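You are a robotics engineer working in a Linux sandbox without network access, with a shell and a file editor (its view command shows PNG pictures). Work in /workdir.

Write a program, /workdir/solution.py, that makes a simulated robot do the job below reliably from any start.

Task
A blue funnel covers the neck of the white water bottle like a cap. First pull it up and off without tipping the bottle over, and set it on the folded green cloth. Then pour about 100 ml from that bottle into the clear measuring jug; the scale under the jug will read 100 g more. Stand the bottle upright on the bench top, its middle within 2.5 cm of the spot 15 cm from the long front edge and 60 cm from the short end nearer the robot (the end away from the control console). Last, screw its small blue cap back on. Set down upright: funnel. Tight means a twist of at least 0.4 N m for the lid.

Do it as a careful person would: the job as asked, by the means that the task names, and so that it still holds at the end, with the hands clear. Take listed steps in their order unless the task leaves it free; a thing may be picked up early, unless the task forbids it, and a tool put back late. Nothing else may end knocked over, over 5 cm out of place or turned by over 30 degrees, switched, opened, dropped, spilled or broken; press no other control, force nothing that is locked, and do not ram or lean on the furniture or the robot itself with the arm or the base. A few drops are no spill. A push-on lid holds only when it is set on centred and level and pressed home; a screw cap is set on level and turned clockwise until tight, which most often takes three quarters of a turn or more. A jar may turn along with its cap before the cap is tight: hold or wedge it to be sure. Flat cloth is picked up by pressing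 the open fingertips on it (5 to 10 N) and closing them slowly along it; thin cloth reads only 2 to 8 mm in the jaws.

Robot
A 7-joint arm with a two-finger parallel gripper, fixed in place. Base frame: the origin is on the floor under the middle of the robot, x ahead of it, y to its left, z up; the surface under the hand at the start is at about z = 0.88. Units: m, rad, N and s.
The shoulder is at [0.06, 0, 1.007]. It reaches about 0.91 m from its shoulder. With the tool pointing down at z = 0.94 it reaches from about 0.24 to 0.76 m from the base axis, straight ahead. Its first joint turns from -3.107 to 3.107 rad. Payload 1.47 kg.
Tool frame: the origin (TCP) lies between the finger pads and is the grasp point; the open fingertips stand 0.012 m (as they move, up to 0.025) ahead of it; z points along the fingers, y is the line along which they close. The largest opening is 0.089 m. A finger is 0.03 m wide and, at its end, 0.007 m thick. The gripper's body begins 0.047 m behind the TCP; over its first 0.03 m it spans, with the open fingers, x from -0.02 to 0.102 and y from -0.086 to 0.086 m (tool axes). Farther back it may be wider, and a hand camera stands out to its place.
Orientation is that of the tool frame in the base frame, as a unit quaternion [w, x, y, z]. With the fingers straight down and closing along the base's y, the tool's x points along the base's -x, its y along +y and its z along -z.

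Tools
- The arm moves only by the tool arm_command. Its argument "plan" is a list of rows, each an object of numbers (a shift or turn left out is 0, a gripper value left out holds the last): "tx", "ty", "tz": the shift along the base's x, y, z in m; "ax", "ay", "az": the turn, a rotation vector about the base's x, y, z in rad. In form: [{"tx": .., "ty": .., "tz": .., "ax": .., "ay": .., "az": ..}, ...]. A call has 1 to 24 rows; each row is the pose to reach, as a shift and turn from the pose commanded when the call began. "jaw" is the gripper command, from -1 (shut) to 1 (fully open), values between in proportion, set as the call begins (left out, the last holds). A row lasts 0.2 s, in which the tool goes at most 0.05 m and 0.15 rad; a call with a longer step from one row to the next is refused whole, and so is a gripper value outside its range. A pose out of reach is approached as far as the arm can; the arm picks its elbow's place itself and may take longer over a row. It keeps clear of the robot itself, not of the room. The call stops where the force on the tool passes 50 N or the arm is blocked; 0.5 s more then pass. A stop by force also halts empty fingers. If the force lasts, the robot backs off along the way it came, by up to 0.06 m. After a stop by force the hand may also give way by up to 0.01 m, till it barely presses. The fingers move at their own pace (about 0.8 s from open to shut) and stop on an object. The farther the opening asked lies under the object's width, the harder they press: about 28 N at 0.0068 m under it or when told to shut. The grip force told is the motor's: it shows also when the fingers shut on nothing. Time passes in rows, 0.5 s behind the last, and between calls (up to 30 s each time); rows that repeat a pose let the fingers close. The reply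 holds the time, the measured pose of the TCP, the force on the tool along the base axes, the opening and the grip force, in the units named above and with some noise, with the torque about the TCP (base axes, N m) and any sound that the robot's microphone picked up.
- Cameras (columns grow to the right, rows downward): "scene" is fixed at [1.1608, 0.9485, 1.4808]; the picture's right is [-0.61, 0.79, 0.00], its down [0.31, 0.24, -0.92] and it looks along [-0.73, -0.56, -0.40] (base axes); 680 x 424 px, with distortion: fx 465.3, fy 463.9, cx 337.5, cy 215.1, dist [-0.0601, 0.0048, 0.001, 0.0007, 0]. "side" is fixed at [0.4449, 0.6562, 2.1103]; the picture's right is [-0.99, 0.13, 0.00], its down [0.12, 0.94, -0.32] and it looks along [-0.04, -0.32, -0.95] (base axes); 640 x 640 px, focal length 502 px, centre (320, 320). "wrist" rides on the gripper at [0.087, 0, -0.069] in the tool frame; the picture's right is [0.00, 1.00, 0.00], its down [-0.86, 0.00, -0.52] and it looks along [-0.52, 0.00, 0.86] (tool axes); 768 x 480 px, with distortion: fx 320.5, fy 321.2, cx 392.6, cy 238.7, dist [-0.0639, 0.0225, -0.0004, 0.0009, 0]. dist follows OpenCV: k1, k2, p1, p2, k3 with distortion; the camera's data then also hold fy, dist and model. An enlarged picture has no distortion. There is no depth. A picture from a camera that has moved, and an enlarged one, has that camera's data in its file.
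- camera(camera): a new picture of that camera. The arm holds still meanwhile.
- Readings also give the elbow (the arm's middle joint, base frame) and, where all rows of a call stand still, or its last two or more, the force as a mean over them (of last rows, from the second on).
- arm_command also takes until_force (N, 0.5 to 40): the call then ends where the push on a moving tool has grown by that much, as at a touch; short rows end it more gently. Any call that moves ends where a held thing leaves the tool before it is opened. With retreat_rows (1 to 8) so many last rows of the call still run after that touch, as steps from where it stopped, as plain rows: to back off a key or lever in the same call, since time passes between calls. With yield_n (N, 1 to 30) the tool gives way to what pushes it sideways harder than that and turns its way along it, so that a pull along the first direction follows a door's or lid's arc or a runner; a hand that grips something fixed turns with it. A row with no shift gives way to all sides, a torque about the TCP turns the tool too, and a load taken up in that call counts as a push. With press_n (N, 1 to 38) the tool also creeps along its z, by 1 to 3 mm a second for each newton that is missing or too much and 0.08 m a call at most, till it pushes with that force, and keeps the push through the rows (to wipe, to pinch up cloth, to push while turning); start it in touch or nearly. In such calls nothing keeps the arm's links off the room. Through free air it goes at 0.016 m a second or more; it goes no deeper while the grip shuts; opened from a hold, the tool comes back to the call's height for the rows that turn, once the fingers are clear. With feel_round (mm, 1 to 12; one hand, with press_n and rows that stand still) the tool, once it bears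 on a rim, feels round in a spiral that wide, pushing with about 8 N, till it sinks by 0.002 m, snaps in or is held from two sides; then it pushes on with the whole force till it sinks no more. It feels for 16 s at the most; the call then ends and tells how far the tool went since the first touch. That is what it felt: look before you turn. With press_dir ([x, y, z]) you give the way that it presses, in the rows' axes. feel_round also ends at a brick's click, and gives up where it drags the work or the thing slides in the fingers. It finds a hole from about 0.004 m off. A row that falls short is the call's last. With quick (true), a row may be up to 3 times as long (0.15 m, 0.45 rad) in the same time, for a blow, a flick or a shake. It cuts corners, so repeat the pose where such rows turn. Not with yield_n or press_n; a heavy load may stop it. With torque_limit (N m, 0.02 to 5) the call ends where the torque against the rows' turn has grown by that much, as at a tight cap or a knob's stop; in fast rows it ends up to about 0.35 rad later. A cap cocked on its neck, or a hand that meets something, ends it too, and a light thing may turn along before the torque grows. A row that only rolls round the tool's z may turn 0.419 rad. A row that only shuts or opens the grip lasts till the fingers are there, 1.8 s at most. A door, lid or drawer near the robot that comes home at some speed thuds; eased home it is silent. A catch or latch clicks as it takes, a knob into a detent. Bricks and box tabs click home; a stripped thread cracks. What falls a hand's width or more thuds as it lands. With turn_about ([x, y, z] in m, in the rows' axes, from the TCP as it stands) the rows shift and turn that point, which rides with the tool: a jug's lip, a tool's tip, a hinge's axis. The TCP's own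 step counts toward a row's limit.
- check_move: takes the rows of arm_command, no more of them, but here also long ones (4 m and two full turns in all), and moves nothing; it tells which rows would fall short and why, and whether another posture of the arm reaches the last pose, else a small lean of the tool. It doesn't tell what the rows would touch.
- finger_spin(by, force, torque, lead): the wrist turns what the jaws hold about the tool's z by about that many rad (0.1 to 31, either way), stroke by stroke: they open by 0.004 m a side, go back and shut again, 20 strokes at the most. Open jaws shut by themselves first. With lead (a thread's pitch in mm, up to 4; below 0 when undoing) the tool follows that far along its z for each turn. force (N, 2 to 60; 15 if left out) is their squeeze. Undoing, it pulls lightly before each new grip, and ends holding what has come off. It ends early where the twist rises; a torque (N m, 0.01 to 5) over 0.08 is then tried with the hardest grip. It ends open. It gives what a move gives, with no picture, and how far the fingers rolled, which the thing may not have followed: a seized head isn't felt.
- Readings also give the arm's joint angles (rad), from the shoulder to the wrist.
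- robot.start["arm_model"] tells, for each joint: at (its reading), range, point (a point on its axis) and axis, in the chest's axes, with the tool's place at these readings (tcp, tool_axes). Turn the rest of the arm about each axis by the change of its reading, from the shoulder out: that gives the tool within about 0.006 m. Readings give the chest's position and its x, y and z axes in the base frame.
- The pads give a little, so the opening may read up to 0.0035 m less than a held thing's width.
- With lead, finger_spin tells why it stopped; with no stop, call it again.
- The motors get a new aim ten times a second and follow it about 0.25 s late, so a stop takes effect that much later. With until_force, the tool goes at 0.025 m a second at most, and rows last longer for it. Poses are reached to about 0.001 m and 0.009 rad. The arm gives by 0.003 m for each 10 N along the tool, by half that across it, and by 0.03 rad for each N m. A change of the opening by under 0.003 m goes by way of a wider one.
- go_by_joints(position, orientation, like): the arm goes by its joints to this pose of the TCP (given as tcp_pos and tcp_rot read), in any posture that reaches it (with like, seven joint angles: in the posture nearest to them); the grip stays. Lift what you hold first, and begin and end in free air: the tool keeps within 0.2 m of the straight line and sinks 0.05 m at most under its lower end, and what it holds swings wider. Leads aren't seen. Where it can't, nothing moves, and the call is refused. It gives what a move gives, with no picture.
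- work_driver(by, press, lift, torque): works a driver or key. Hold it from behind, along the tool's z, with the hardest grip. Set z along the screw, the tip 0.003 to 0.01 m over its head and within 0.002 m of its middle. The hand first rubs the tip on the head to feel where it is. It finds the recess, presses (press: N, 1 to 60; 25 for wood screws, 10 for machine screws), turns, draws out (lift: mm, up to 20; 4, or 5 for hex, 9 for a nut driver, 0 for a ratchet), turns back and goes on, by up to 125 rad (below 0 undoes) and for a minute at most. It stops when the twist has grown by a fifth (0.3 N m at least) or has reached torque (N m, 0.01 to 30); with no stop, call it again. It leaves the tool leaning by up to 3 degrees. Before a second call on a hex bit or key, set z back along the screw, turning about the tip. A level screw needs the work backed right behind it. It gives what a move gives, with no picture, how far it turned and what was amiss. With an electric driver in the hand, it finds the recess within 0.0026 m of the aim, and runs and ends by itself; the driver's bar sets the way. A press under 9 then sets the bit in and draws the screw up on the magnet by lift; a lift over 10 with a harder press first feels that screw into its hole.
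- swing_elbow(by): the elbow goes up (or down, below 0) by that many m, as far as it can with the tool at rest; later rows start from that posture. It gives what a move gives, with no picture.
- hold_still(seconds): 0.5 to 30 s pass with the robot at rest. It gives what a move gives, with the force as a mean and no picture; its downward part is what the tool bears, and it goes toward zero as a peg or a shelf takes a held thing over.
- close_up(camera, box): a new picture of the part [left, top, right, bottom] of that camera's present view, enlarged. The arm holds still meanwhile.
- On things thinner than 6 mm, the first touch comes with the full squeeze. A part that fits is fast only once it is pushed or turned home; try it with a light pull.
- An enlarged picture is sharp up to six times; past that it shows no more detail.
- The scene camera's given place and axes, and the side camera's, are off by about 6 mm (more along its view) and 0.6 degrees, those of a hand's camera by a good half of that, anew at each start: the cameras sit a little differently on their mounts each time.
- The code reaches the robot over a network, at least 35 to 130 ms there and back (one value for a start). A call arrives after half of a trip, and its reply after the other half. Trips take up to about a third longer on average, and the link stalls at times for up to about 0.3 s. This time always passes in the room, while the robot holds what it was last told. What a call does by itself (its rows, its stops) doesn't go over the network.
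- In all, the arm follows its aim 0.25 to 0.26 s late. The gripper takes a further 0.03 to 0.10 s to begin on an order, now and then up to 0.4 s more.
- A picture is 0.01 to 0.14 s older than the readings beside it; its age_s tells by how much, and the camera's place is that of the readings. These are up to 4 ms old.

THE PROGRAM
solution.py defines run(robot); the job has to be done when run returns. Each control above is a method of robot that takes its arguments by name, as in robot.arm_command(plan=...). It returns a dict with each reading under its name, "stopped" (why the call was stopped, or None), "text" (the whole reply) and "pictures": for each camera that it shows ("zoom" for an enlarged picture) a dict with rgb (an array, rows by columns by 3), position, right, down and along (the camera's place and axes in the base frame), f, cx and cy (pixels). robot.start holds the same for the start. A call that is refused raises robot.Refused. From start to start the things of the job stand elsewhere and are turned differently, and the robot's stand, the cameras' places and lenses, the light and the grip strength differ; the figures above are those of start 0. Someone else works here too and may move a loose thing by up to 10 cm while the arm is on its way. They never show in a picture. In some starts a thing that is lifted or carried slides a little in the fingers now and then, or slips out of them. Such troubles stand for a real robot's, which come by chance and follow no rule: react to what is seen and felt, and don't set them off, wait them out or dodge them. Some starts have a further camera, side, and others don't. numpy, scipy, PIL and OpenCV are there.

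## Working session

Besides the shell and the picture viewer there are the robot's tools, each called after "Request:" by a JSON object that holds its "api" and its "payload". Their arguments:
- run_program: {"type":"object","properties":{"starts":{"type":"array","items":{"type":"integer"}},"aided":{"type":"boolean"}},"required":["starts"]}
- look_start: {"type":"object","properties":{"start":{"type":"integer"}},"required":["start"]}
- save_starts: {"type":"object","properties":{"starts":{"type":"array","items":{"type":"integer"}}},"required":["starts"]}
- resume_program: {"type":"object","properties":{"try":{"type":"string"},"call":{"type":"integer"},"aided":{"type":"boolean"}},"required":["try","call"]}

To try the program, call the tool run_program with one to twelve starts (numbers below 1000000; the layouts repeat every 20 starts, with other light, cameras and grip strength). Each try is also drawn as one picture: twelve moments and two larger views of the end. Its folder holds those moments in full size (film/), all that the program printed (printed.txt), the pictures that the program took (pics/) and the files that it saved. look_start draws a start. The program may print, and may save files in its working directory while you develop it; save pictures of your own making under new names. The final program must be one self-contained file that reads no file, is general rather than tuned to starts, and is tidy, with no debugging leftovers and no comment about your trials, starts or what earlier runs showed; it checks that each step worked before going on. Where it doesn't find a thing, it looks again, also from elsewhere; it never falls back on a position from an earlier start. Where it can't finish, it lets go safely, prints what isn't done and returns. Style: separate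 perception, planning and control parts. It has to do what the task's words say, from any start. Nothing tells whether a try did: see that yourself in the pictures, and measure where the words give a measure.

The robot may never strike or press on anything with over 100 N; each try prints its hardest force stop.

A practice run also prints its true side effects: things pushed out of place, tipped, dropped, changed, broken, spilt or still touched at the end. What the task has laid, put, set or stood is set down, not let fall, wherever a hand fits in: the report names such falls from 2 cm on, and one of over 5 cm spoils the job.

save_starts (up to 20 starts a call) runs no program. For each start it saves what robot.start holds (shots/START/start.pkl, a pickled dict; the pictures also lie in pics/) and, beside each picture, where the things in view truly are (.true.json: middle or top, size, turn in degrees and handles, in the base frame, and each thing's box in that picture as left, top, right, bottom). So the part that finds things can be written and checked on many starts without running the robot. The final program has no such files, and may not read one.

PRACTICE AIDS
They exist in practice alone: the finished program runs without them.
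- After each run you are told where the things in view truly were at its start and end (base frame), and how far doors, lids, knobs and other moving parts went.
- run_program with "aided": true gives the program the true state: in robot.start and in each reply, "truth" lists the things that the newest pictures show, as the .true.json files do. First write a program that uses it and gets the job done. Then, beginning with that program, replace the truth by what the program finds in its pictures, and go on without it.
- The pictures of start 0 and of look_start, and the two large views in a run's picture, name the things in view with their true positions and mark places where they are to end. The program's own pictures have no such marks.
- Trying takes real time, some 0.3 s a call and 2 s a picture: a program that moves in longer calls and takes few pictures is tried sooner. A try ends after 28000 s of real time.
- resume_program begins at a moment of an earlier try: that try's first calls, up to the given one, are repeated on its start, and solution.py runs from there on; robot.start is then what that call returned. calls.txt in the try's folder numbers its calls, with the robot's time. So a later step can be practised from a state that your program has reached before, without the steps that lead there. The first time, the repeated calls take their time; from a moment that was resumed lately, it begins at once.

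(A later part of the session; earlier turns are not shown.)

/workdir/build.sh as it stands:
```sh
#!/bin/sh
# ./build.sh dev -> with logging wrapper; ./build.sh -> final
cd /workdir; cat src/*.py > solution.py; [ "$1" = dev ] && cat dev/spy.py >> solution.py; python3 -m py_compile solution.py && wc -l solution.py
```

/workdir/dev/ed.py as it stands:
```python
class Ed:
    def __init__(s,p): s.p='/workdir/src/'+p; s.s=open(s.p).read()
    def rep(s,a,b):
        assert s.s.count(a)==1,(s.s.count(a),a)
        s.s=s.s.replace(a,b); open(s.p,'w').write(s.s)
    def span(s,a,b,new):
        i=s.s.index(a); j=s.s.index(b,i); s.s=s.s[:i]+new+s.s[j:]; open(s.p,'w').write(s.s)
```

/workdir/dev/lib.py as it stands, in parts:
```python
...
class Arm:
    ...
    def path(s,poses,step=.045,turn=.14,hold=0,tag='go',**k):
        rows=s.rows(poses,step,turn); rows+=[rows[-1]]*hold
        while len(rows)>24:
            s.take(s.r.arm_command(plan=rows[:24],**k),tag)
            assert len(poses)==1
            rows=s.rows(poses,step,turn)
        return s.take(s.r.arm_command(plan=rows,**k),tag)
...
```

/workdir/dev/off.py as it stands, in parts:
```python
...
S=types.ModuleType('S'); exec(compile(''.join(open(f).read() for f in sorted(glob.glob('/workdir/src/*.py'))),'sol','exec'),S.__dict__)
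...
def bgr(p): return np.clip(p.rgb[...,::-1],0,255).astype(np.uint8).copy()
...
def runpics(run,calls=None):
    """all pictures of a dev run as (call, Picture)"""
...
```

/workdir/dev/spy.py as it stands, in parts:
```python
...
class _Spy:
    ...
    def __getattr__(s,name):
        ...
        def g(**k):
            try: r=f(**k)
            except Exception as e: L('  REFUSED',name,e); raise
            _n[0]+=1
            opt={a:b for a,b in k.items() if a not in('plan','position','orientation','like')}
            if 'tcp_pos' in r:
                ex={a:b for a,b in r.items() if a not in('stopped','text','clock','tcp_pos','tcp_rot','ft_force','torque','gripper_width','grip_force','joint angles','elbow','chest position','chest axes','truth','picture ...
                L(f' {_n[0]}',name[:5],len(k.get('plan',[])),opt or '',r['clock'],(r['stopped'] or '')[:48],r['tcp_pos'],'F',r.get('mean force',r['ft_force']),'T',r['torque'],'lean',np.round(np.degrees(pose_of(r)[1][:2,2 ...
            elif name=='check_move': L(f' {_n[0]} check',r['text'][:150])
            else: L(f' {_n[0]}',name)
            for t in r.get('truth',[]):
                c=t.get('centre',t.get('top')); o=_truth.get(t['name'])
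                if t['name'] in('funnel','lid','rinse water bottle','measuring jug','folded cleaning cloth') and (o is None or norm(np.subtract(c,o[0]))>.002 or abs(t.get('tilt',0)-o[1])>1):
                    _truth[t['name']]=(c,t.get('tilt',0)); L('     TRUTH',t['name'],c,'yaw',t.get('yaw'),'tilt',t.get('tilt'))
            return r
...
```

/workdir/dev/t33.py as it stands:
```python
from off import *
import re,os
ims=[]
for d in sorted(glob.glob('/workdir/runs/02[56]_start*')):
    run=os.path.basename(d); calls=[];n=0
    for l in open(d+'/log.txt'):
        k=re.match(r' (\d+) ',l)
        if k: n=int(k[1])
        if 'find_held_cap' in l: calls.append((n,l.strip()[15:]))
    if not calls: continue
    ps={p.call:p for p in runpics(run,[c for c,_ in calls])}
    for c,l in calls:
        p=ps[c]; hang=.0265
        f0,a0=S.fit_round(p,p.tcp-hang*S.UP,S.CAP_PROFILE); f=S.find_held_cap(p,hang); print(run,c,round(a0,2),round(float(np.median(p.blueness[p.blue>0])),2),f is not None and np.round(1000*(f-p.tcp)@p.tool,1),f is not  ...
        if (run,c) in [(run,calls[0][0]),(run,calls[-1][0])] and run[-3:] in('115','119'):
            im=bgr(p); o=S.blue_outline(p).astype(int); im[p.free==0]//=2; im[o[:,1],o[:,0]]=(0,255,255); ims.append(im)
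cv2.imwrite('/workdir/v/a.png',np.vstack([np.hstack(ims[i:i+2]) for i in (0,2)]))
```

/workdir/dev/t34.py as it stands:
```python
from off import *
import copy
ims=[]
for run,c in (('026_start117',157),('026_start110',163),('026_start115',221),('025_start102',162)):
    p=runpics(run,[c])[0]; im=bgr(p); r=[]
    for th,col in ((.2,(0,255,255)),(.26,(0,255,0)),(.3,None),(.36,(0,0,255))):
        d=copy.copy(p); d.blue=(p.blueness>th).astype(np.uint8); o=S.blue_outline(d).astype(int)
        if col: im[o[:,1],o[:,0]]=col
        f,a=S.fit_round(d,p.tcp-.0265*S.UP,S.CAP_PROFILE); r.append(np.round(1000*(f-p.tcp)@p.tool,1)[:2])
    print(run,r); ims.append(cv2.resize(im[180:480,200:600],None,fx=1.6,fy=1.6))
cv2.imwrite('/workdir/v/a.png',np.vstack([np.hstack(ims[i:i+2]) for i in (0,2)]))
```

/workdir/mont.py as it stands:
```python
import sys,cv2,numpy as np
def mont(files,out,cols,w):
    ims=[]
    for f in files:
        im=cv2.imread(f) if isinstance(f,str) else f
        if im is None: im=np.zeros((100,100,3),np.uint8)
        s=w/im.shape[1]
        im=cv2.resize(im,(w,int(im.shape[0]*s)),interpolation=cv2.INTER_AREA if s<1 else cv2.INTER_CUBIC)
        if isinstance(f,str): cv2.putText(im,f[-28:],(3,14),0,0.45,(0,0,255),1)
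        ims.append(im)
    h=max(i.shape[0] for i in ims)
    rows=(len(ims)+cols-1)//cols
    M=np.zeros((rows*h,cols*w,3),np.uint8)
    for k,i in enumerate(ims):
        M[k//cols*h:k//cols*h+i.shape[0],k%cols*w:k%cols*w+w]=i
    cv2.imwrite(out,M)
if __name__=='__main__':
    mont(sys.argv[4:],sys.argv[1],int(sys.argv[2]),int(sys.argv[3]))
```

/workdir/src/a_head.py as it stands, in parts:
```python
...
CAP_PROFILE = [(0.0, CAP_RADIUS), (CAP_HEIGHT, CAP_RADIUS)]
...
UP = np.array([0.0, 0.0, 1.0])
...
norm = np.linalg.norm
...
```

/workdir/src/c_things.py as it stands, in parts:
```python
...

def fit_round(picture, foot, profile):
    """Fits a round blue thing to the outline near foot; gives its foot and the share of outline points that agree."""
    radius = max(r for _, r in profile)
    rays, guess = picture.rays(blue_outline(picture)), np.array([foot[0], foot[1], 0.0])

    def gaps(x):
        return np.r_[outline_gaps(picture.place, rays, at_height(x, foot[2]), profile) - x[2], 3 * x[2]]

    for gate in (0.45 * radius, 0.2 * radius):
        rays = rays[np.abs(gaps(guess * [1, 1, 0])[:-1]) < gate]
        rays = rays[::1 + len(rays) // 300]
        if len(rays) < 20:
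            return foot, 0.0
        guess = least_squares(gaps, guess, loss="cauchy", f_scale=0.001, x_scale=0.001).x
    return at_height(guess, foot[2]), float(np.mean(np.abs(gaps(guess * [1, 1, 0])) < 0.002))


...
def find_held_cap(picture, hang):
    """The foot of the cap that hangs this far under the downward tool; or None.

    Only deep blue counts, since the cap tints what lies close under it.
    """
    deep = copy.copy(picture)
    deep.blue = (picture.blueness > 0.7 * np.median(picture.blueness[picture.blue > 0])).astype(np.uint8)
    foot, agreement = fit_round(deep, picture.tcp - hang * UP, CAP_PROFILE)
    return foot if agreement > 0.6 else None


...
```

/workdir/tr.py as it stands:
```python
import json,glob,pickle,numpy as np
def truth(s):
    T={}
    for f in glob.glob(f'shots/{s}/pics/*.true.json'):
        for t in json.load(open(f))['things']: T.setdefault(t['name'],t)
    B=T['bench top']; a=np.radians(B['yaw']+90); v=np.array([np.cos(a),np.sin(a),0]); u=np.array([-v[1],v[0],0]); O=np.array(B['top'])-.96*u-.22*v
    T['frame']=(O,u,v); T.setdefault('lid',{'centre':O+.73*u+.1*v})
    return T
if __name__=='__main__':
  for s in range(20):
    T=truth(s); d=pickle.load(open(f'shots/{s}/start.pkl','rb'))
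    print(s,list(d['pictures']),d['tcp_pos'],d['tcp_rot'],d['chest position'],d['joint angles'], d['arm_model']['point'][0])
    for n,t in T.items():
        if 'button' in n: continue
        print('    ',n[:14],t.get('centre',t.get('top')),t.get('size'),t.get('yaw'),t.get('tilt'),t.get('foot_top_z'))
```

View /workdir/v/a.png

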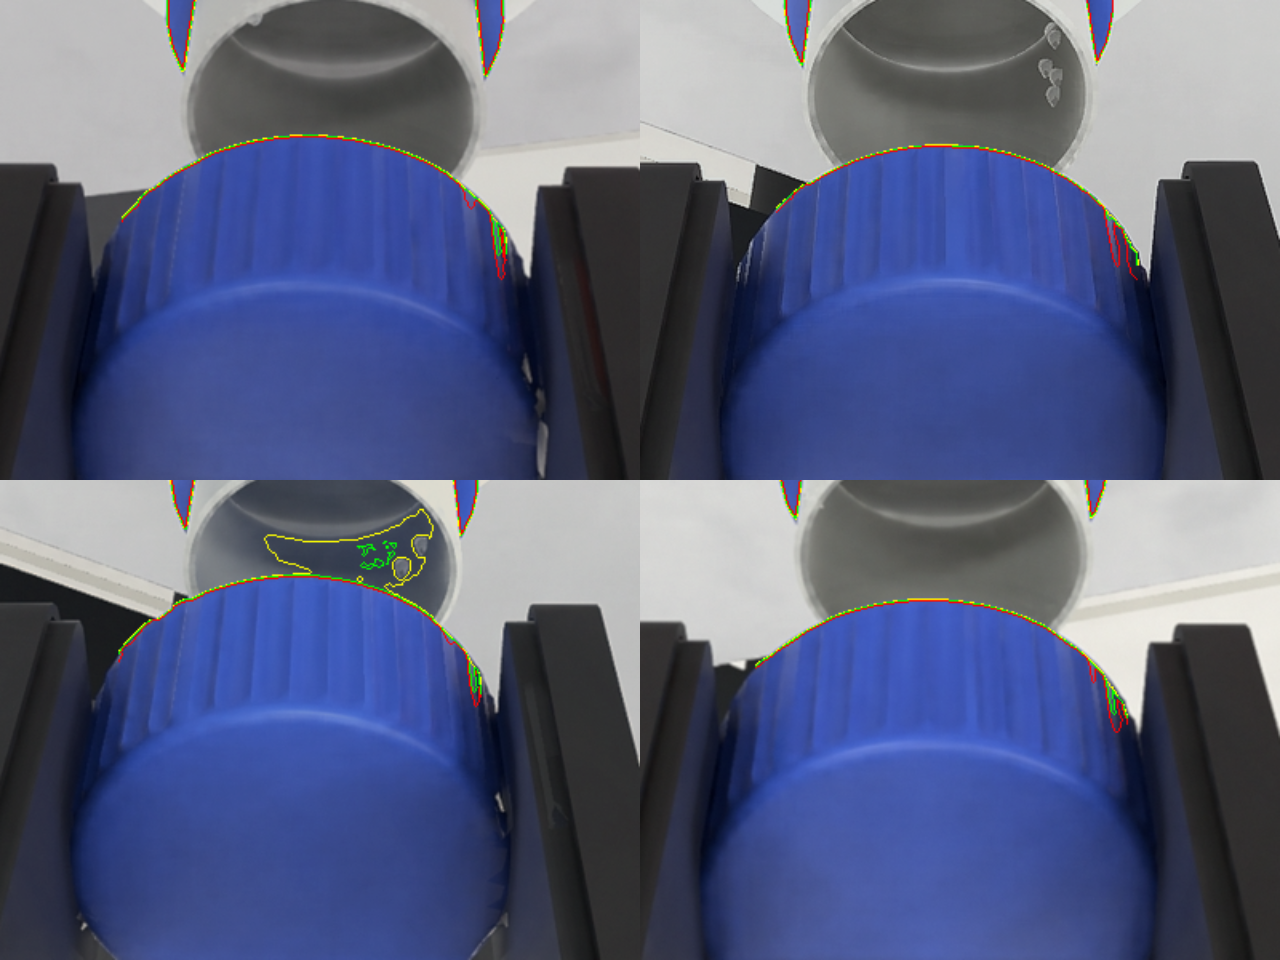

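```bash
cd /workdir/dev && python3 - <<'E'
from ed import Ed
e=Ed('c_things.py')
e.rep('''def fit_round(picture, foot, profile):
    """Fits a round blue thing to the outline near foot; gives its foot and the share of outline points that agree."""
''','''def fit_round(picture, foot, profile, blurred=True):
    """Fits a round blue thing to the outline near foot; gives its foot and the share of outline points that agree.

    A blurred outline may lie a little outside or inside the true one.
    """
''')
e.rep("profile) - x[2], 3 * x[2]]","profile) - blurred * x[2], 3 * x[2]]")
e.rep("picture.blueness > 0.7 *","picture.blueness > 0.63 *")
e.rep("fit_round(deep, picture.tcp - hang * UP, CAP_PROFILE)","fit_round(deep, picture.tcp - hang * UP, CAP_PROFILE, blurred=False)")
E
sed -i 's/S.CAP_PROFILE); r.append/S.CAP_PROFILE,False); r.append/' t34.py; python3 t34.py; python3 t33.py | awk '{$3="";$4="";print}' | cut -c10- | paste - - 
```

```text
026_start117 [array([-1.5, -0.5]), array([-1.6, -0.8]), array([-1.7, -0.8]), array([-1.8, -0.9])]
026_start110 [array([-7.3, -1.3]), array([-7.4, -1.4]), array([-7.5, -1.6]), array([-7.5, -1.8])]
026_start115 [array([1.2, 0.9]), array([-0.3, -0.9]), array([-0.4, -1. ]), array([-0.5, -1.1])]
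025_start102 [array([-4.2, -1.2]), array([-4.3, -1.4]), array([-4.3, -1.5]), array([-4.4, -1.6])]
101 251   [-5.3 -0.3 26.5] [-0.2 -0.1 0. ]	102 162   [-4.4 -1.5 26.5] [-0.5 0. 0. ]
104 255   [-1.4 -0.3 26.5] [-0. 0. 0.]	105 162   [-0.7 1.8 26.5] [-0.2 -0. 0. ]
106 257   [-3.3 0. 26.5] [-0.2 -0.2 0. ]	107 196   [-1.9 -1.6 26.5] [-1.4 -0.5 0. ]
109 187   [-2.1 2.4 26.5] [0.1 0.1 0. ]	109 205   [-4.2 2.7 26.5] [0.8 0.8 0. ]
109 219   [-4. 2.7 26.5] [0.2 0.2 0. ]	108 162   [ 0.5 2.5 26.5] [-0.6 -0.3 0. ]
110 163   [-7.5 -1.7 26.5] [-0.3 0.2 0. ]	110 179   [-7.6 -1.4 26.5] [-0.2 0.3 0. ]
111 166   [-2.4 -0.1 26.5] [-0.6 -0.7 0. ]	112 206   [-4.2 2.6 26.5] [-0.2 -0.1 0. ]
113 160   [-0.7 2.4 26.5] [0.4 0.1 0. ]	114 164   [ 1.3 3.1 26.5] [ 0.3 -0.2 0. ]
115 166   [-0.5 -0.7 26.5] [-2.4 -0.8 0. ]	115 178   [-0.8 -0.9 26.5] [-8.8 -2.4 0. ]
115 221   [-0.4 -1.1 26.5] [-6.4 -1.5 0. ]	115 257   [ 1.9 -0.7 26.5] [-3.2 -0.6 0. ]
115 294   [ 0.6 -0.4 26.5] [-8.3 -2.5 0. ]	115 330   [-0.2 -0.8 26.5] [-4.4 0.8 0. ]
116 169   [-3.9 1.8 26.5] [-0.1 -0.3 0. ]	117 157   [-1.7 -0.8 26.5] [-0.6 -0. 0. ]
118 179   [ 1.3 3.1 26.5] [ 0.4 -0.2 0. ]	119 173   [ 4.5 2.2 26.5] [-1.8 -2. 0. ]
119 206   [-1.9 1.2 26.5] [-0.4 -0.1 0. ]	120 164   [ 4.6 3.2 26.5] [-1. -1.1 0. ]
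120 185   [ 4.7 3.6 26.5] [-0.9 -0.9 0. ]	120 202   [ 4.9 3.5 26.5] [-1. -1.1 0. ]
```

```bash
cd /workdir; ls runs/026_start110 | head -30 | tr '\n' ' '; ls runs/026_start110/pics | tail -6; python3 - <<'E'
p='dev/spy.py'
s=open(p).read()
s=s.replace("""                if t['name'] in('funnel','lid','rinse water bottle','measuring jug','folded cleaning cloth') and (o is None or norm(np.subtract(c,o[0]))>.002 or abs(t.get('tilt',0)-o[1])>1):""",
"""                if t['name'] in('funnel','lid','rinse water bottle','measuring jug','folded cleaning cloth','kitchen scale') and (o is None or norm(np.subtract(c,o[0]))>.0005 or abs(t.get('tilt',0)-o[1])>1):""")
open(p,'w').write(s)
E
./build.sh dev
```

```text
calls.txt film film.png log.txt meta.pkl pics printed.txt solution.py state_0.pkl state_129.pkl state_138.pkl state_141.pkl state_18.pkl state_186.pkl state_209.pkl state_38.pkl state_39.pkl state_48.pkl state_68.pkl 247_zoom.json
247_zoom.png
250_zoom.json
250_zoom.png
271_wrist.json
271_wrist.png
1784 solution.py
```

Request:
{"api": "run_program", "payload": {"starts": [115,203,221,242,264,285,306,327,349,372,398,419], "aided": true}}

```text
start 115: the program ran to its end; ended at 592 s after 388 calls; force stops 0; side effects: none; picture: runs/027_start115/film.png
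truly, at the start (base frame, m): funnel middle [0.478, 0.172, 1.069], turned 42.0 degrees; folded cleaning cloth middle [0.516, 0.677, 0.89], turned -59.0 degrees; rinse water bottle middle [0.47, 0.165, 0.974], turned 42.0 degrees; measuring jug middle [0.488, -0.165, 0.97], turned -90.0 degrees; bench top top [0.55, 0.55, 0.88], turned -90.0 degrees
truly, at the end (base frame, m): funnel middle [0.515, 0.675, 0.963], turned 75.0 degrees; folded cleaning cloth middle [0.516, 0.677, 0.89], turned -59.0 degrees; rinse water bottle middle [0.491, 0.198, 0.974], turned 24.0 degrees; measuring jug middle [0.488, -0.165, 0.97], turned -90.0 degrees; bench top top [0.55, 0.55, 0.88], turned -90.0 degrees; lid middle [0.491, 0.198, 1.064], turned -119.0 degrees; kitchen scale middle [0.47, -0.15, 0.889], turned -90.0 degrees; kitchen scale tare button middle [0.384, -0.205, 0.899], slid to -0.0 (shut 0.0, open 0.002)
truly, parts that move: kitchen scale tare button slides from 0 (shut) to 2 (open) mm: -0 at the start, -0 to -0 on the way, -0 at the end; seal test button slides from 0 (shut) to 4 (open) mm: -0 at the start, -0 to -0 on the way, -0 at the end; pressure plate slides from 0 (shut) to 52 (open) mm: 0 at the start, 0 to 0 on the way, 0 at the end; sealing pad slides from 0 (shut) to 4 (open) mm: -0 at the start, -0 to -0 on the way, -0 at the end; sealing screw turns from 0 (shut) to 1980 (open) degrees: 0 at the start, 0 to 0 on the way, 0 at the end; right press button slides from 0 (shut) to 4 (open) mm: -0 at the start, -0 to -0 on the way, -0 at the end
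Trouble as I tried to set the cap on: the cap has slid in the fingers
Trouble as I tried to set the cap on: the cap has slid in the fingers
Trouble as I tried to set the cap on: the cap has slid in the fingers
Trouble as I tried to set the cap on: the cap has slid in the fingers
Done.

start 203: the program ran to its end; ended at 598 s after 366 calls; force stops 0; side effects: none; picture: runs/027_start203/film.png
truly, at the start (base frame, m): funnel middle [0.529, 0.175, 1.069], turned -15.0 degrees; folded cleaning cloth middle [0.184, 0.665, 0.89], turned 161.0 degrees; rinse water bottle middle [0.52, 0.178, 0.974], turned -15.0 degrees; measuring jug middle [0.674, 0.017, 0.97], turned -45.0 degrees; bench top top [0.212, 0.566, 0.88], turned -45.0 degrees
truly, at the end (base frame, m): funnel middle [0.193, 0.666, 0.963], turned 36.0 degrees; folded cleaning cloth middle [0.184, 0.665, 0.89], turned 161.0 degrees; rinse water bottle middle [0.419, 0.261, 0.974], turned 17.0 degrees; measuring jug middle [0.674, 0.017, 0.97], turned -45.0 degrees; bench top top [0.212, 0.566, 0.88], turned -45.0 degrees; lid middle [0.29, 0.319, 0.888], turned -36.0 degrees; connector housing middle [0.457, 0.531, 0.891], turned -42.0 degrees; valve body middle [0.534, 0.463, 0.894], turned -45.0 degrees; connector housing middle [0.416, 0.572, 0.891], turned -54.0 degrees; valve body middle [0.576, 0.421, 0.895], turned -28.0 degrees; connector housing middle [0.492, 0.566, 0.891], turned -60.0 degrees; housing tray middle [0.474, 0.587, 0.902], turned -45.0 degrees; connector housing middle [0.451, 0.607, 0.891], turned -37.0 degrees; sample tray middle [0.587, 0.474, 0.902], turned -45.0 degrees
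truly, parts that move: kitchen scale tare button slides from 0 (shut) to 2 (open) mm: -0 at the start, -0 to -0 on the way, -0 at the end; seal test button slides from 0 (shut) to 4 (open) mm: -0 at the start, -0 to -0 on the way, -0 at the end
Trouble as I tried to set the cap on: the cap has slid in the fingers
Trouble as I tried to set the cap on: the cap has slid in the fingers
Trouble as I tried to set the cap on: the cap has slid in the fingers
Trouble as I tried to set the cap on: the cap has slid in the fingers
Trouble as I tried to set the cap on: the cap has slid in the fingers
Trouble as I tried to set the cap on: the cap has slid in the fingers
Not done: set the cap on; screw the cap tight

start 221: the program ran to its end; ended at 387 s after 261 calls; force stops 0; side effects: none; picture: runs/027_start221/film.png
truly, at the start (base frame, m): funnel middle [0.475, 0.268, 1.069], turned -52.0 degrees; folded cleaning cloth middle [0.476, 0.76, 0.89], turned 76.0 degrees; rinse water bottle middle [0.469, 0.276, 0.974], turned -52.0 degrees; measuring jug middle [0.488, -0.115, 0.97], turned -90.0 degrees; bench top top [0.55, 0.6, 0.88], turned -90.0 degrees; lid middle [0.43, 0.37, 0.888], turned -90.0 degrees
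truly, at the end (base frame, m): funnel middle [0.475, 0.744, 0.963], turned -79.0 degrees; folded cleaning cloth middle [0.476, 0.76, 0.89], turned 76.0 degrees; rinse water bottle middle [0.477, 0.243, 0.974], turned -79.0 degrees; measuring jug middle [0.488, -0.115, 0.97], turned -90.0 degrees; bench top top [0.55, 0.6, 0.88], turned -90.0 degrees; lid middle [0.477, 0.243, 1.064], turned -114.0 degrees; kitchen scale middle [0.47, -0.1, 0.889], turned -90.0 degrees; kitchen scale tare button middle [0.384, -0.155, 0.899], slid to -0.0 (shut 0.0, open 0.002)
truly, parts that move: seal test button slides from 0 (shut) to 4 (open) mm: -0 at the start, -0 to -0 on the way, -0 at the end; pressure plate slides from 0 (shut) to 52 (open) mm: 0 at the start, 0 to 0 on the way, 0 at the end; sealing screw turns from 0 (shut) to 1980 (open) degrees: 0 at the start, 0 to 0 on the way, 0 at the end; right press button slides from 0 (shut) to 4 (open) mm: -0 at the start, -0 to -0 on the way, -0 at the end; kitchen scale tare button slides from 0 (shut) to 2 (open) mm: -0 at the start, -0 to -0 on the way, -0 at the end
Trouble as I tried to set the cap on: the cap has slid in the fingers
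Done.

start 242: the program ran to its end; ended at 337 s after 216 calls; force stops 0; side effects: none; picture: runs/027_start242/film.png
truly, at the start (base frame, m): funnel middle [0.54, 0.227, 1.069], turned 29.0 degrees; folded cleaning cloth middle [0.104, 0.607, 0.89], turned -136.0 degrees; rinse water bottle middle [0.532, 0.222, 0.974], turned 29.0 degrees; measuring jug middle [0.744, 0.017, 0.97], turned -45.0 degrees; bench top top [0.283, 0.566, 0.88], turned -45.0 degrees; lid middle [0.36, 0.318, 0.888], turned -45.0 degrees
truly, at the end (base frame, m): funnel middle [0.114, 0.608, 0.963], turned 34.0 degrees; folded cleaning cloth middle [0.104, 0.607, 0.89], turned -136.0 degrees; rinse water bottle middle [0.489, 0.26, 0.974], turned 13.0 degrees; measuring jug middle [0.744, 0.017, 0.97], turned -45.0 degrees; bench top top [0.283, 0.566, 0.88], turned -45.0 degrees; lid middle [0.489, 0.26, 1.064], turned -73.0 degrees
truly, parts that move: kitchen scale tare button slides from 0 (shut) to 2 (open) mm: -0 at the start, -0 to -0 on the way, -0 at the end; seal test button slides from 0 (shut) to 4 (open) mm: -0 at the start, -0 to -0 on the way, -0 at the end; pressure plate slides from 0 (shut) to 52 (open) mm: 0 at the start, 0 to 0 on the way, 0 at the end; sealing screw turns from 0 (shut) to 1980 (open) degrees: 0 at the start, 0 to 0 on the way, 0 at the end; sealing pad slides from 0 (shut) to 4 (open) mm: -0 at the start, -0 to -0 on the way, -0 at the end; right press button slides from 0 (shut) to 4 (open) mm: -0 at the start, -0 to -0 on the way, -0 at the end
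Done.

start 264: the program ran to its end; ended at 480 s after 286 calls; force stops 0; side effects: none; picture: runs/027_start264/film.png
truly, at the start (base frame, m): funnel middle [0.416, 0.004, 1.069], turned 175.0 degrees; folded cleaning cloth middle [0.591, 0.467, 0.89], turned -100.0 degrees; rinse water bottle middle [0.426, 0.003, 0.974], turned 175.0 degrees; measuring jug middle [0.438, -0.315, 0.97], turned -90.0 degrees; bench top top [0.5, 0.4, 0.88], turned -90.0 degrees; kitchen scale middle [0.42, -0.3, 0.889], turned -90.0 degrees; kitchen scale tare button middle [0.334, -0.355, 0.899], slid to -0.0 (shut 0.0, open 0.002); sponge middle [0.62, -0.23, 0.896]
truly, at the end (base frame, m): funnel middle [0.586, 0.457, 0.963], turned -101.0 degrees; folded cleaning cloth middle [0.591, 0.467, 0.89], turned -100.0 degrees; rinse water bottle middle [0.429, 0.041, 0.974], turned 142.0 degrees; measuring jug middle [0.438, -0.315, 0.97], turned -90.0 degrees; bench top top [0.5, 0.4, 0.88], turned -90.0 degrees; lid middle [0.429, 0.041, 1.064], turned -122.0 degrees
truly, parts that move: kitchen scale tare button slides from 0 (shut) to 2 (open) mm: -0 at the start, -0 to -0 on the way, -0 at the end; seal test button slides from 0 (shut) to 4 (open) mm: -0 at the start, -0 to -0 on the way, -0 at the end; pressure plate slides from 0 (shut) to 52 (open) mm: 0 at the start, 0 to 0 on the way, 0 at the end; sealing pad slides from 0 (shut) to 4 (open) mm: -0 at the start, -0 to -0 on the way, -0 at the end; sealing screw turns from 0 (shut) to 1980 (open) degrees: 0 at the start, 0 to 0 on the way, 0 at the end
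Trouble as I tried to set the cap on: the cap has slid in the fingers
Done.

start 285: the program ran to its end; ended at 337 s after 222 calls; force stops 0; side effects: none; picture: runs/027_start285/film.png
truly, at the start (base frame, m): funnel middle [0.502, 0.037, 1.069], turned 40.0 degrees; folded cleaning cloth middle [0.557, 0.499, 0.89], turned -95.0 degrees; rinse water bottle middle [0.494, 0.031, 0.974], turned 40.0 degrees; measuring jug middle [0.488, -0.365, 0.97], turned -90.0 degrees; bench top top [0.55, 0.35, 0.88], turned -90.0 degrees; lid middle [0.43, 0.12, 0.888], turned -90.0 degrees
truly, at the end (base frame, m): funnel middle [0.554, 0.505, 0.963], turned 86.0 degrees; folded cleaning cloth middle [0.557, 0.499, 0.89], turned -95.0 degrees; rinse water bottle middle [0.484, -0.007, 0.974], turned 12.0 degrees; measuring jug middle [0.488, -0.365, 0.97], turned -90.0 degrees; bench top top [0.55, 0.35, 0.88], turned -90.0 degrees; lid middle [0.484, -0.007, 1.064], turned -137.0 degrees
truly, parts that move: seal test button slides from 0 (shut) to 4 (open) mm: -0 at the start, -0 to -0 on the way, -0 at the end; pressure plate slides from 0 (shut) to 52 (open) mm: 0 at the start, 0 to 0 on the way, 0 at the end; sealing screw turns from 0 (shut) to 1980 (open) degrees: 0 at the start, 0 to 0 on the way, 0 at the end; kitchen scale tare button slides from 0 (shut) to 2 (open) mm: -0 at the start, -0 to -0 on the way, -0 at the end
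Done.

start 306: the program ran to its end; ended at 464 s after 292 calls; force stops 0; side effects: none; picture: runs/027_start306/film.png
truly, at the start (base frame, m): funnel middle [0.511, 0.024, 1.069], turned 47.0 degrees; folded cleaning cloth middle [0.468, 0.674, 0.89], turned 139.0 degrees; rinse water bottle middle [0.504, 0.017, 0.974], turned 47.0 degrees; measuring jug middle [0.538, -0.165, 0.97], turned -90.0 degrees; bench top top [0.6, 0.55, 0.88], turned -90.0 degrees
truly, at the end (base frame, m): funnel middle [0.461, 0.677, 0.963], turned 104.0 degrees; folded cleaning cloth middle [0.468, 0.674, 0.89], turned 139.0 degrees; rinse water bottle middle [0.534, 0.192, 0.974], turned 19.0 degrees; measuring jug middle [0.538, -0.165, 0.97], turned -90.0 degrees; bench top top [0.6, 0.55, 0.88], turned -90.0 degrees; lid middle [0.534, 0.192, 1.064], turned -131.0 degrees; kitchen scale middle [0.52, -0.15, 0.889], turned -90.0 degrees; kitchen scale tare button middle [0.434, -0.205, 0.899], slid to -0.0 (shut 0.0, open 0.002)
truly, parts that move: kitchen scale tare button slides from 0 (shut) to 2 (open) mm: -0 at the start, -0 to -0 on the way, -0 at the end; seal test button slides from 0 (shut) to 4 (open) mm: -0 at the start, -0 to -0 on the way, -0 at the end; pressure plate slides from 0 (shut) to 52 (open) mm: 0 at the start, 0 to 0 on the way, 0 at the end; sealing pad slides from 0 (shut) to 4 (open) mm: -0 at the start, -0 to -0 on the way, -0 at the end; sealing screw turns from 0 (shut) to 1980 (open) degrees: 0 at the start, 0 to 0 on the way, 0 at the end
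Trouble as I tried to set the cap on: the cap has slid in the fingers
Trouble as I tried to set the cap on: the cap has slid in the fingers
Done.

start 327: the program ran to its end; ended at 676 s after 413 calls; force stops 0; side effects: none; picture: runs/027_start327/film.png
truly, at the start (base frame, m): funnel middle [0.422, 0.325, 1.069], turned 123.0 degrees; folded cleaning cloth middle [0.152, 0.658, 0.89], turned 9.0 degrees; rinse water bottle middle [0.428, 0.316, 0.974], turned 123.0 degrees; measuring jug middle [0.674, 0.088, 0.97], turned -45.0 degrees; bench top top [0.212, 0.636, 0.88], turned -45.0 degrees; lid middle [0.29, 0.389, 0.888], turned -45.0 degrees
truly, at the end (base frame, m): funnel middle [0.146, 0.655, 0.963], turned 164.0 degrees; folded cleaning cloth middle [0.152, 0.658, 0.89], turned 9.0 degrees; rinse water bottle middle [0.419, 0.335, 0.974], turned 131.0 degrees; measuring jug middle [0.674, 0.088, 0.97], turned -45.0 degrees; bench top top [0.212, 0.636, 0.88], turned -45.0 degrees; lid middle [0.293, 0.395, 0.888], turned -57.0 degrees; connector housing middle [0.457, 0.601, 0.891], turned -42.0 degrees; valve body middle [0.534, 0.534, 0.894], turned -45.0 degrees; connector housing middle [0.416, 0.642, 0.891], turned -54.0 degrees; valve body middle [0.576, 0.492, 0.895], turned -28.0 degrees; connector housing middle [0.492, 0.637, 0.891], turned -60.0 degrees; housing tray middle [0.473, 0.658, 0.902], turned -45.0 degrees; sample tray middle [0.587, 0.545, 0.902], turned -45.0 degrees; connector housing middle [0.451, 0.678, 0.891], turned -37.0 degrees
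truly, parts that move: kitchen scale tare button slides from 0 (shut) to 2 (open) mm: -0 at the start, -0 to -0 on the way, -0 at the end; seal test button slides from 0 (shut) to 4 (open) mm: -0 at the start, -0 to -0 on the way, -0 at the end
Trouble as I tried to set the cap on: the cap has slid in the fingers
Trouble as I tried to set the cap on: the cap has slid in the fingers
Trouble as I tried to set the cap on: the cap has slid in the fingers
Trouble as I tried to set the cap on: the cap has slid in the fingers
Trouble as I tried to set the cap on: the cap has slid in the fingers
Trouble as I tried to set the cap on: the cap has slid in the fingers
Not done: set the cap on; screw the cap tight

start 349: the program ran to its end; ended at 342 s after 222 calls; force stops 0; side effects: none; picture: runs/027_start349/film.png
truly, at the start (base frame, m): funnel middle [0.405, 0.168, 1.069], turned 130.0 degrees; folded cleaning cloth middle [0.163, 0.602, 0.89], turned -50.0 degrees; rinse water bottle middle [0.411, 0.16, 0.974], turned 130.0 degrees; measuring jug middle [0.674, -0.054, 0.97], turned -45.0 degrees; bench top top [0.212, 0.495, 0.88], turned -45.0 degrees; kitchen scale middle [0.651, -0.056, 0.889], turned -45.0 degrees; kitchen scale tare button middle [0.629, -0.156, 0.899], slid to -0.0 (shut 0.0, open 0.002)
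truly, at the end (base frame, m): funnel middle [0.158, 0.602, 0.963], turned 147.0 degrees; folded cleaning cloth middle [0.163, 0.602, 0.89], turned -50.0 degrees; rinse water bottle middle [0.415, 0.192, 0.974], turned 85.0 degrees; measuring jug middle [0.674, -0.054, 0.97], turned -45.0 degrees; bench top top [0.212, 0.495, 0.88], turned -45.0 degrees; lid middle [0.415, 0.192, 1.064], turned -99.0 degrees
truly, parts that move: kitchen scale tare button slides from 0 (shut) to 2 (open) mm: -0 at the start, -0 to -0 on the way, -0 at the end; seal test button slides from 0 (shut) to 4 (open) mm: -0 at the start, -0 to -0 on the way, -0 at the end; pressure plate slides from 0 (shut) to 52 (open) mm: 0 at the start, 0 to 0 on the way, 0 at the end; sealing screw turns from 0 (shut) to 1980 (open) degrees: 0 at the start, 0 to 0 on the way, 0 at the end; sealing pad slides from 0 (shut) to 4 (open) mm: -0 at the start, -0 to -0 on the way, -0 at the end
Done.

start 372: the program ran to its end; ended at 320 s after 219 calls; force stops 0; side effects: none; picture: runs/027_start372/film.png
truly, at the start (base frame, m): funnel middle [0.472, -0.295, 1.069], turned 1.0 degrees; folded cleaning cloth middle [0.875, 0.198, 0.89], turned -128.0 degrees; rinse water bottle middle [0.462, -0.295, 0.974], turned 1.0 degrees; measuring jug middle [0.299, -0.461, 0.97], turned -135.0 degrees; bench top top [0.849, 0.0, 0.88], turned -135.0 degrees
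truly, at the end (base frame, m): funnel middle [0.882, 0.208, 0.963], turned 51.0 degrees; folded cleaning cloth middle [0.875, 0.198, 0.89], turned -128.0 degrees; rinse water bottle middle [0.55, -0.203, 0.974], turned -9.0 degrees; measuring jug middle [0.299, -0.461, 0.97], turned -135.0 degrees; bench top top [0.849, 0.0, 0.88], turned -135.0 degrees; lid middle [0.55, -0.203, 1.064], turned -158.0 degrees; kitchen scale middle [0.297, -0.438, 0.889], turned -135.0 degrees; kitchen scale tare button middle [0.197, -0.416, 0.899], slid to -0.0 (shut 0.0, open 0.002)
truly, parts that move: kitchen scale tare button slides from 0 (shut) to 2 (open) mm: -0 at the start, -0 to -0 on the way, -0 at the end; seal test button slides from 0 (shut) to 4 (open) mm: -0 at the start, -0 to -0 on the way, -0 at the end; pressure plate slides from 0 (shut) to 52 (open) mm: 0 at the start, 0 to 0 on the way, 0 at the end; sealing screw turns from 0 (shut) to 1980 (open) degrees: 0 at the start, 0 to 0 on the way, 0 at the end
Done.

start 398: the program ran to its end; ended at 591 s after 374 calls; force stops 0; side effects: none; picture: runs/027_start398/film.png
truly, at the start (base frame, m): funnel middle [0.528, 0.187, 1.069], turned -21.0 degrees; folded cleaning cloth middle [0.595, 0.617, 0.89], turned -168.0 degrees; rinse water bottle middle [0.519, 0.191, 0.974], turned -21.0 degrees; measuring jug middle [0.538, -0.165, 0.97], turned -90.0 degrees; bench top top [0.6, 0.55, 0.88], turned -90.0 degrees; kitchen scale middle [0.52, -0.15, 0.889], turned -90.0 degrees; kitchen scale tare button middle [0.434, -0.205, 0.899], slid to -0.0 (shut 0.0, open 0.002)
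truly, at the end (base frame, m): funnel middle [0.603, 0.609, 0.963], turned 5.0 degrees; folded cleaning cloth middle [0.595, 0.617, 0.89], turned -168.0 degrees; rinse water bottle middle [0.535, 0.194, 0.974], turned -17.0 degrees; measuring jug middle [0.538, -0.165, 0.97], turned -90.0 degrees; bench top top [0.6, 0.55, 0.88], turned -90.0 degrees; lid middle [0.492, 0.328, 0.888], turned -89.0 degrees; connector housing middle [0.748, 0.352, 0.891], turned -87.0 degrees; connector housing middle [0.748, 0.41, 0.891], turned -99.0 degrees; valve body middle [0.755, 0.25, 0.894], turned -90.0 degrees; valve body middle [0.755, 0.19, 0.895], turned -73.0 degrees; connector housing middle [0.798, 0.352, 0.891], turned -105.0 degrees; housing tray middle [0.8, 0.38, 0.902], turned -90.0 degrees; connector housing middle [0.798, 0.41, 0.891], turned -82.0 degrees; sample tray middle [0.8, 0.22, 0.902], turned -90.0 degrees
truly, parts that move: kitchen scale tare button slides from 0 (shut) to 2 (open) mm: -0 at the start, -0 to -0 on the way, -0 at the end; seal test button slides from 0 (shut) to 4 (open) mm: -0 at the start, -0 to -0 on the way, -0 at the end; sealing screw turns from 0 (shut) to 1980 (open) degrees: 0 at the start, 0 to 0 on the way, 0 at the end
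Trouble as I tried to set the cap on: the cap has slid in the fingers
Trouble as I tried to set the cap on: the cap has slid in the fingers
Trouble as I tried to set the cap on: the cap has slid in the fingers
Trouble as I tried to set the cap on: the cap has slid in the fingers
Trouble as I tried to set the cap on: the cap has slid in the fingers
Trouble as I tried to set the cap on: the cap has slid in the fingers
Not done: set the cap on; screw the cap tight

start 419: the program ran to its end; ended at 401 s after 283 calls; force stops 0; side effects: none; picture: runs/027_start419/film.png
truly, at the start (base frame, m): funnel middle [0.568, 0.136, 1.069], turned -99.0 degrees; folded cleaning cloth middle [0.532, 0.636, 0.89], turned 50.0 degrees; rinse water bottle middle [0.57, 0.146, 0.974], turned -99.0 degrees; measuring jug middle [0.588, -0.165, 0.97], turned -90.0 degrees; bench top top [0.65, 0.55, 0.88], turned -90.0 degrees
truly, at the end (base frame, m): funnel middle [0.537, 0.622, 0.963], turned -62.0 degrees; folded cleaning cloth middle [0.532, 0.636, 0.89], turned 50.0 degrees; rinse water bottle middle [0.582, 0.194, 0.974], turned -123.0 degrees; measuring jug middle [0.588, -0.165, 0.97], turned -90.0 degrees; bench top top [0.65, 0.55, 0.88], turned -90.0 degrees; lid middle [0.582, 0.194, 1.064], turned -173.0 degrees; kitchen scale middle [0.57, -0.15, 0.889], turned -90.0 degrees; kitchen scale tare button middle [0.484, -0.205, 0.899], slid to -0.0 (shut 0.0, open 0.002)
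truly, parts that move: kitchen scale tare button slides from 0 (shut) to 2 (open) mm: -0 at the start, -0 to -0 on the way, -0 at the end; seal test button slides from 0 (shut) to 4 (open) mm: -0 at the start, -0 to -0 on the way, -0 at the end; pressure plate slides from 0 (shut) to 52 (open) mm: 0 at the start, 0 to 0 on the way, 0 at the end; sealing pad slides from 0 (shut) to 4 (open) mm: -0 at the start, -0 to -0 on the way, -0 at the end; sealing screw turns from 0 (shut) to 1980 (open) degrees: 0 at the start, 0 to 0 on the way, 0 at the end
Trouble as I tried to pour the water: the bottle has slid down in the fingers
Trouble as I tried to pour the water: the bottle has slid down in the fingers
Done.
```

```bash
cd /workdir; python3 dev/rep.py 027 | cut -c1-180 | grep -v "cap has slid"; cat > dev/t35.py <<'E'
from off import *
import re,os
ims=[]
for d in sorted(glob.glob('/workdir/runs/027_start*')):
    run=os.path.basename(d); calls=[];n=0;lid=None
    for l in open(d+'/log.txt'):
        k=re.match(r' (\d+) ',l)
        if k: n=int(k[1])
        k=re.match(r' +TRUTH lid (\[.*?\])',l)
        if k: lid=np.array(eval(k[1]))
        if 'find_held_cap' in l: calls.append((n,lid))
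    calls=calls[:5]
    ps={p.call:p for p in runpics(run,[c for c,_ in calls])}; o=[]
    for c,lid in calls:
        p=ps[c]; f=S.find_held_cap(p,.0265)
        o.append(f"{c} z{p.tcp[2]:.3f} {np.round(1000*(f-p.tcp)@p.tool,1)[:2] if f is not None else None} true{np.round(1000*(lid-p.tcp)@p.tool).astype(int)}")
        if run[-3:] in('203','398') and len(o)<4:
            im=bgr(p); b=(p.blueness>.32).astype(np.uint8); e=(b-cv2.erode(b,np.ones((3,3),np.uint8)))*p.free; im[e>0]=(0,255,255); ims.append(cv2.resize(im,None,fx=.66,fy=.66))
    print(run[-3:],' | '.join(o))
cv2.imwrite('/workdir/v/a.png',np.vstack([np.hstack(ims[i:i+3]) for i in (0,3)]))
E
cd dev; python3 t35.py
```

```text
027_start115 scale ['265', '266'] 23 probes 4 ['0.14@20', '0.45@5'] ring [(61, 82, -4, 1)]
027_start203 scale ['264', '265'] 22 probes 0 [] ring [(62, 80, -3, 2), (66, 77, -5, 4)]
027_start221 scale ['259', '263'] 19 probes 1 ['0.14@20', '0.45@5'] ring [(64, 80, -2, 1)]
027_start242 scale ['262', '259'] 19 probes 1 ['0.14@20', '0.45@6'] ring [(61, 81, -3, 1)]
027_start264 scale ['265', '265'] 19 probes 5 ['0.14@20', '0.45@7'] ring [(64, 80, -1, 3), (71, 78, -4, 3), (74, 75, -4, 4)]
027_start285 scale ['263', '261'] 19 probes 1 ['0.14@21', '0.45@6'] ring [(61, 80, -6, 3)]
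027_start306 scale ['261', '258'] 19 probes 1 ['0.14@21', '0.45@5'] ring [(61, 80, -4, 2)]
027_start327 scale ['263', '259'] 19 probes 13 [] ring [(61, 80, -2, 1)]
027_start349 scale ['261', '256'] 19 probes 2 ['0.14@20', '0.45@16'] ring [(61, 81, -4, 3)]
027_start372 scale ['261', '258'] 19 probes 1 ['0.14@20', '0.45@5'] ring [(62, 80, -6, 1)]
027_start398 scale ['264', '260'] 20 probes 5 [] ring [(61, 82, -2, 2)]
027_start419 scale ['264', '260'] 22 probes 1 ['0.14@20', '0.45@5'] ring [(61, 81, -1, 1), (63, 50, 1, 4), (89, 79, -4, 2), (91, 49, -2, 4), (118, 80, -5, 2)]
      63:pick_bottle the bottle has slid down in the fingers
115 172 z0.907 [3.3 2.2] true[ 0  0 19] | 175 z1.119 [ 3.4 -0.5] true[ 1  0 18] | 181 z1.085 [ 4.5 -1.4] true[ 1  0 18] | 213 z0.906 [2.2 2.2] true[-1  0 19] | 216 z1.120 [ 2.7 -0.8] true[ 0  1 19]
203 171 z0.906 [-2.  -0.3] true[-2  0 18] | 174 z1.117 [-4.7 -1.8] true[-2  0 17] | 207 z0.906 [-1.4 -0.1] true[-2  0 18] | 210 z1.118 [ 4.5 -4.9] true[-2  0  8] | 242 z0.906 [-1.3  0.5] true[-1  0 19]
221 162 z0.907 [ 0.1 -1.3] true[ 0  0 19] | 165 z1.119 [-1.9  1.1] true[ 0  0 19] | 200 z0.907 [ 0.3 -1.1] true[ 0  0 19] | 203 z1.118 [-1.7  1.1] true[ 0  0 18] | 206 z1.085 [-0.7  1.2] true[ 0  0 19]
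242 158 z0.906 [-0.3  0.1] true[-1  1 18] | 161 z1.121 [ 0.2 -1.7] true[ 0  0 18] | 164 z1.085 [ 1.4 -2. ] true[ 0  0 18]
264 164 z0.907 [-3.   0.3] true[-3  0 19] | 167 z1.118 [-7.5 -0.6] true[-2  0 16] | 199 z0.907 [-3.   0.9] true[-2  0 19] | 202 z1.120 [-5.6 -0.6] true[-2  0 18] | 218 z1.119 [-5.3 -0.6] true[-2  0 18]
285 159 z0.907 [-1.7 -0.4] true[-2  0 19] | 162 z1.121 [-4.2 -1.7] true[-2  0 18] | 166 z1.085 [-3.1 -1.9] true[-1  0 18]
306 158 z0.906 [-3.7 -0.3] true[ 1  0 18] | 161 z1.118 [-5.1  2.6] true[ 1  0 17] | 193 z0.906 [-4.6 -0.1] true[ 1  0 18] | 196 z1.119 [-8.1  2.4] true[ 0  0 14] | 231 z0.906 [-4.5 -0.1] true[ 1  0 18]
327 159 z0.906 [-0.8  1.1] true[ 2  0 18] | 162 z1.119 [1.5 1. ] true[ 1  0 18] | 167 z1.085 [2.6 0.3] true[ 2  0 18] | 199 z0.906 [-1.3  1.2] true[ 1  0 18] | 202 z1.119 [1.7 1. ] true[ 1  0 19]
349 161 z0.906 [-1.7  0.7] true[-1  0 18] | 164 z1.119 [-3.4 -1.2] true[-1  0 18] | 169 z1.085 [-2.4 -1.3] true[-1  0 18]
372 160 z0.906 [-2.6  1.1] true[-2  0 18] | 163 z1.120 [-4.3 -0.4] true[-1  0 19] | 167 z1.085 [-3.4 -0.5] true[-2  0 18]
398 163 z0.906 [0.2 3.4] true[-1  0 18] | 166 z1.120 [0.8 0.3] true[-1  0 18] | 199 z0.906 [-0.3  3.4] true[-1  0 18] | 202 z1.119 [0.6 0.3] true[-1  0 17] | 234 z0.906 [0.4 3.4] true[ 0 -1 18]
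419 219 z0.906 [-0.7  1.7] true[-1  0 18] | 223 z1.119 [-2.5  0.1] true[-1  0 19] | 227 z1.085 [-1.4  0.4] true[-1  0 19]
```

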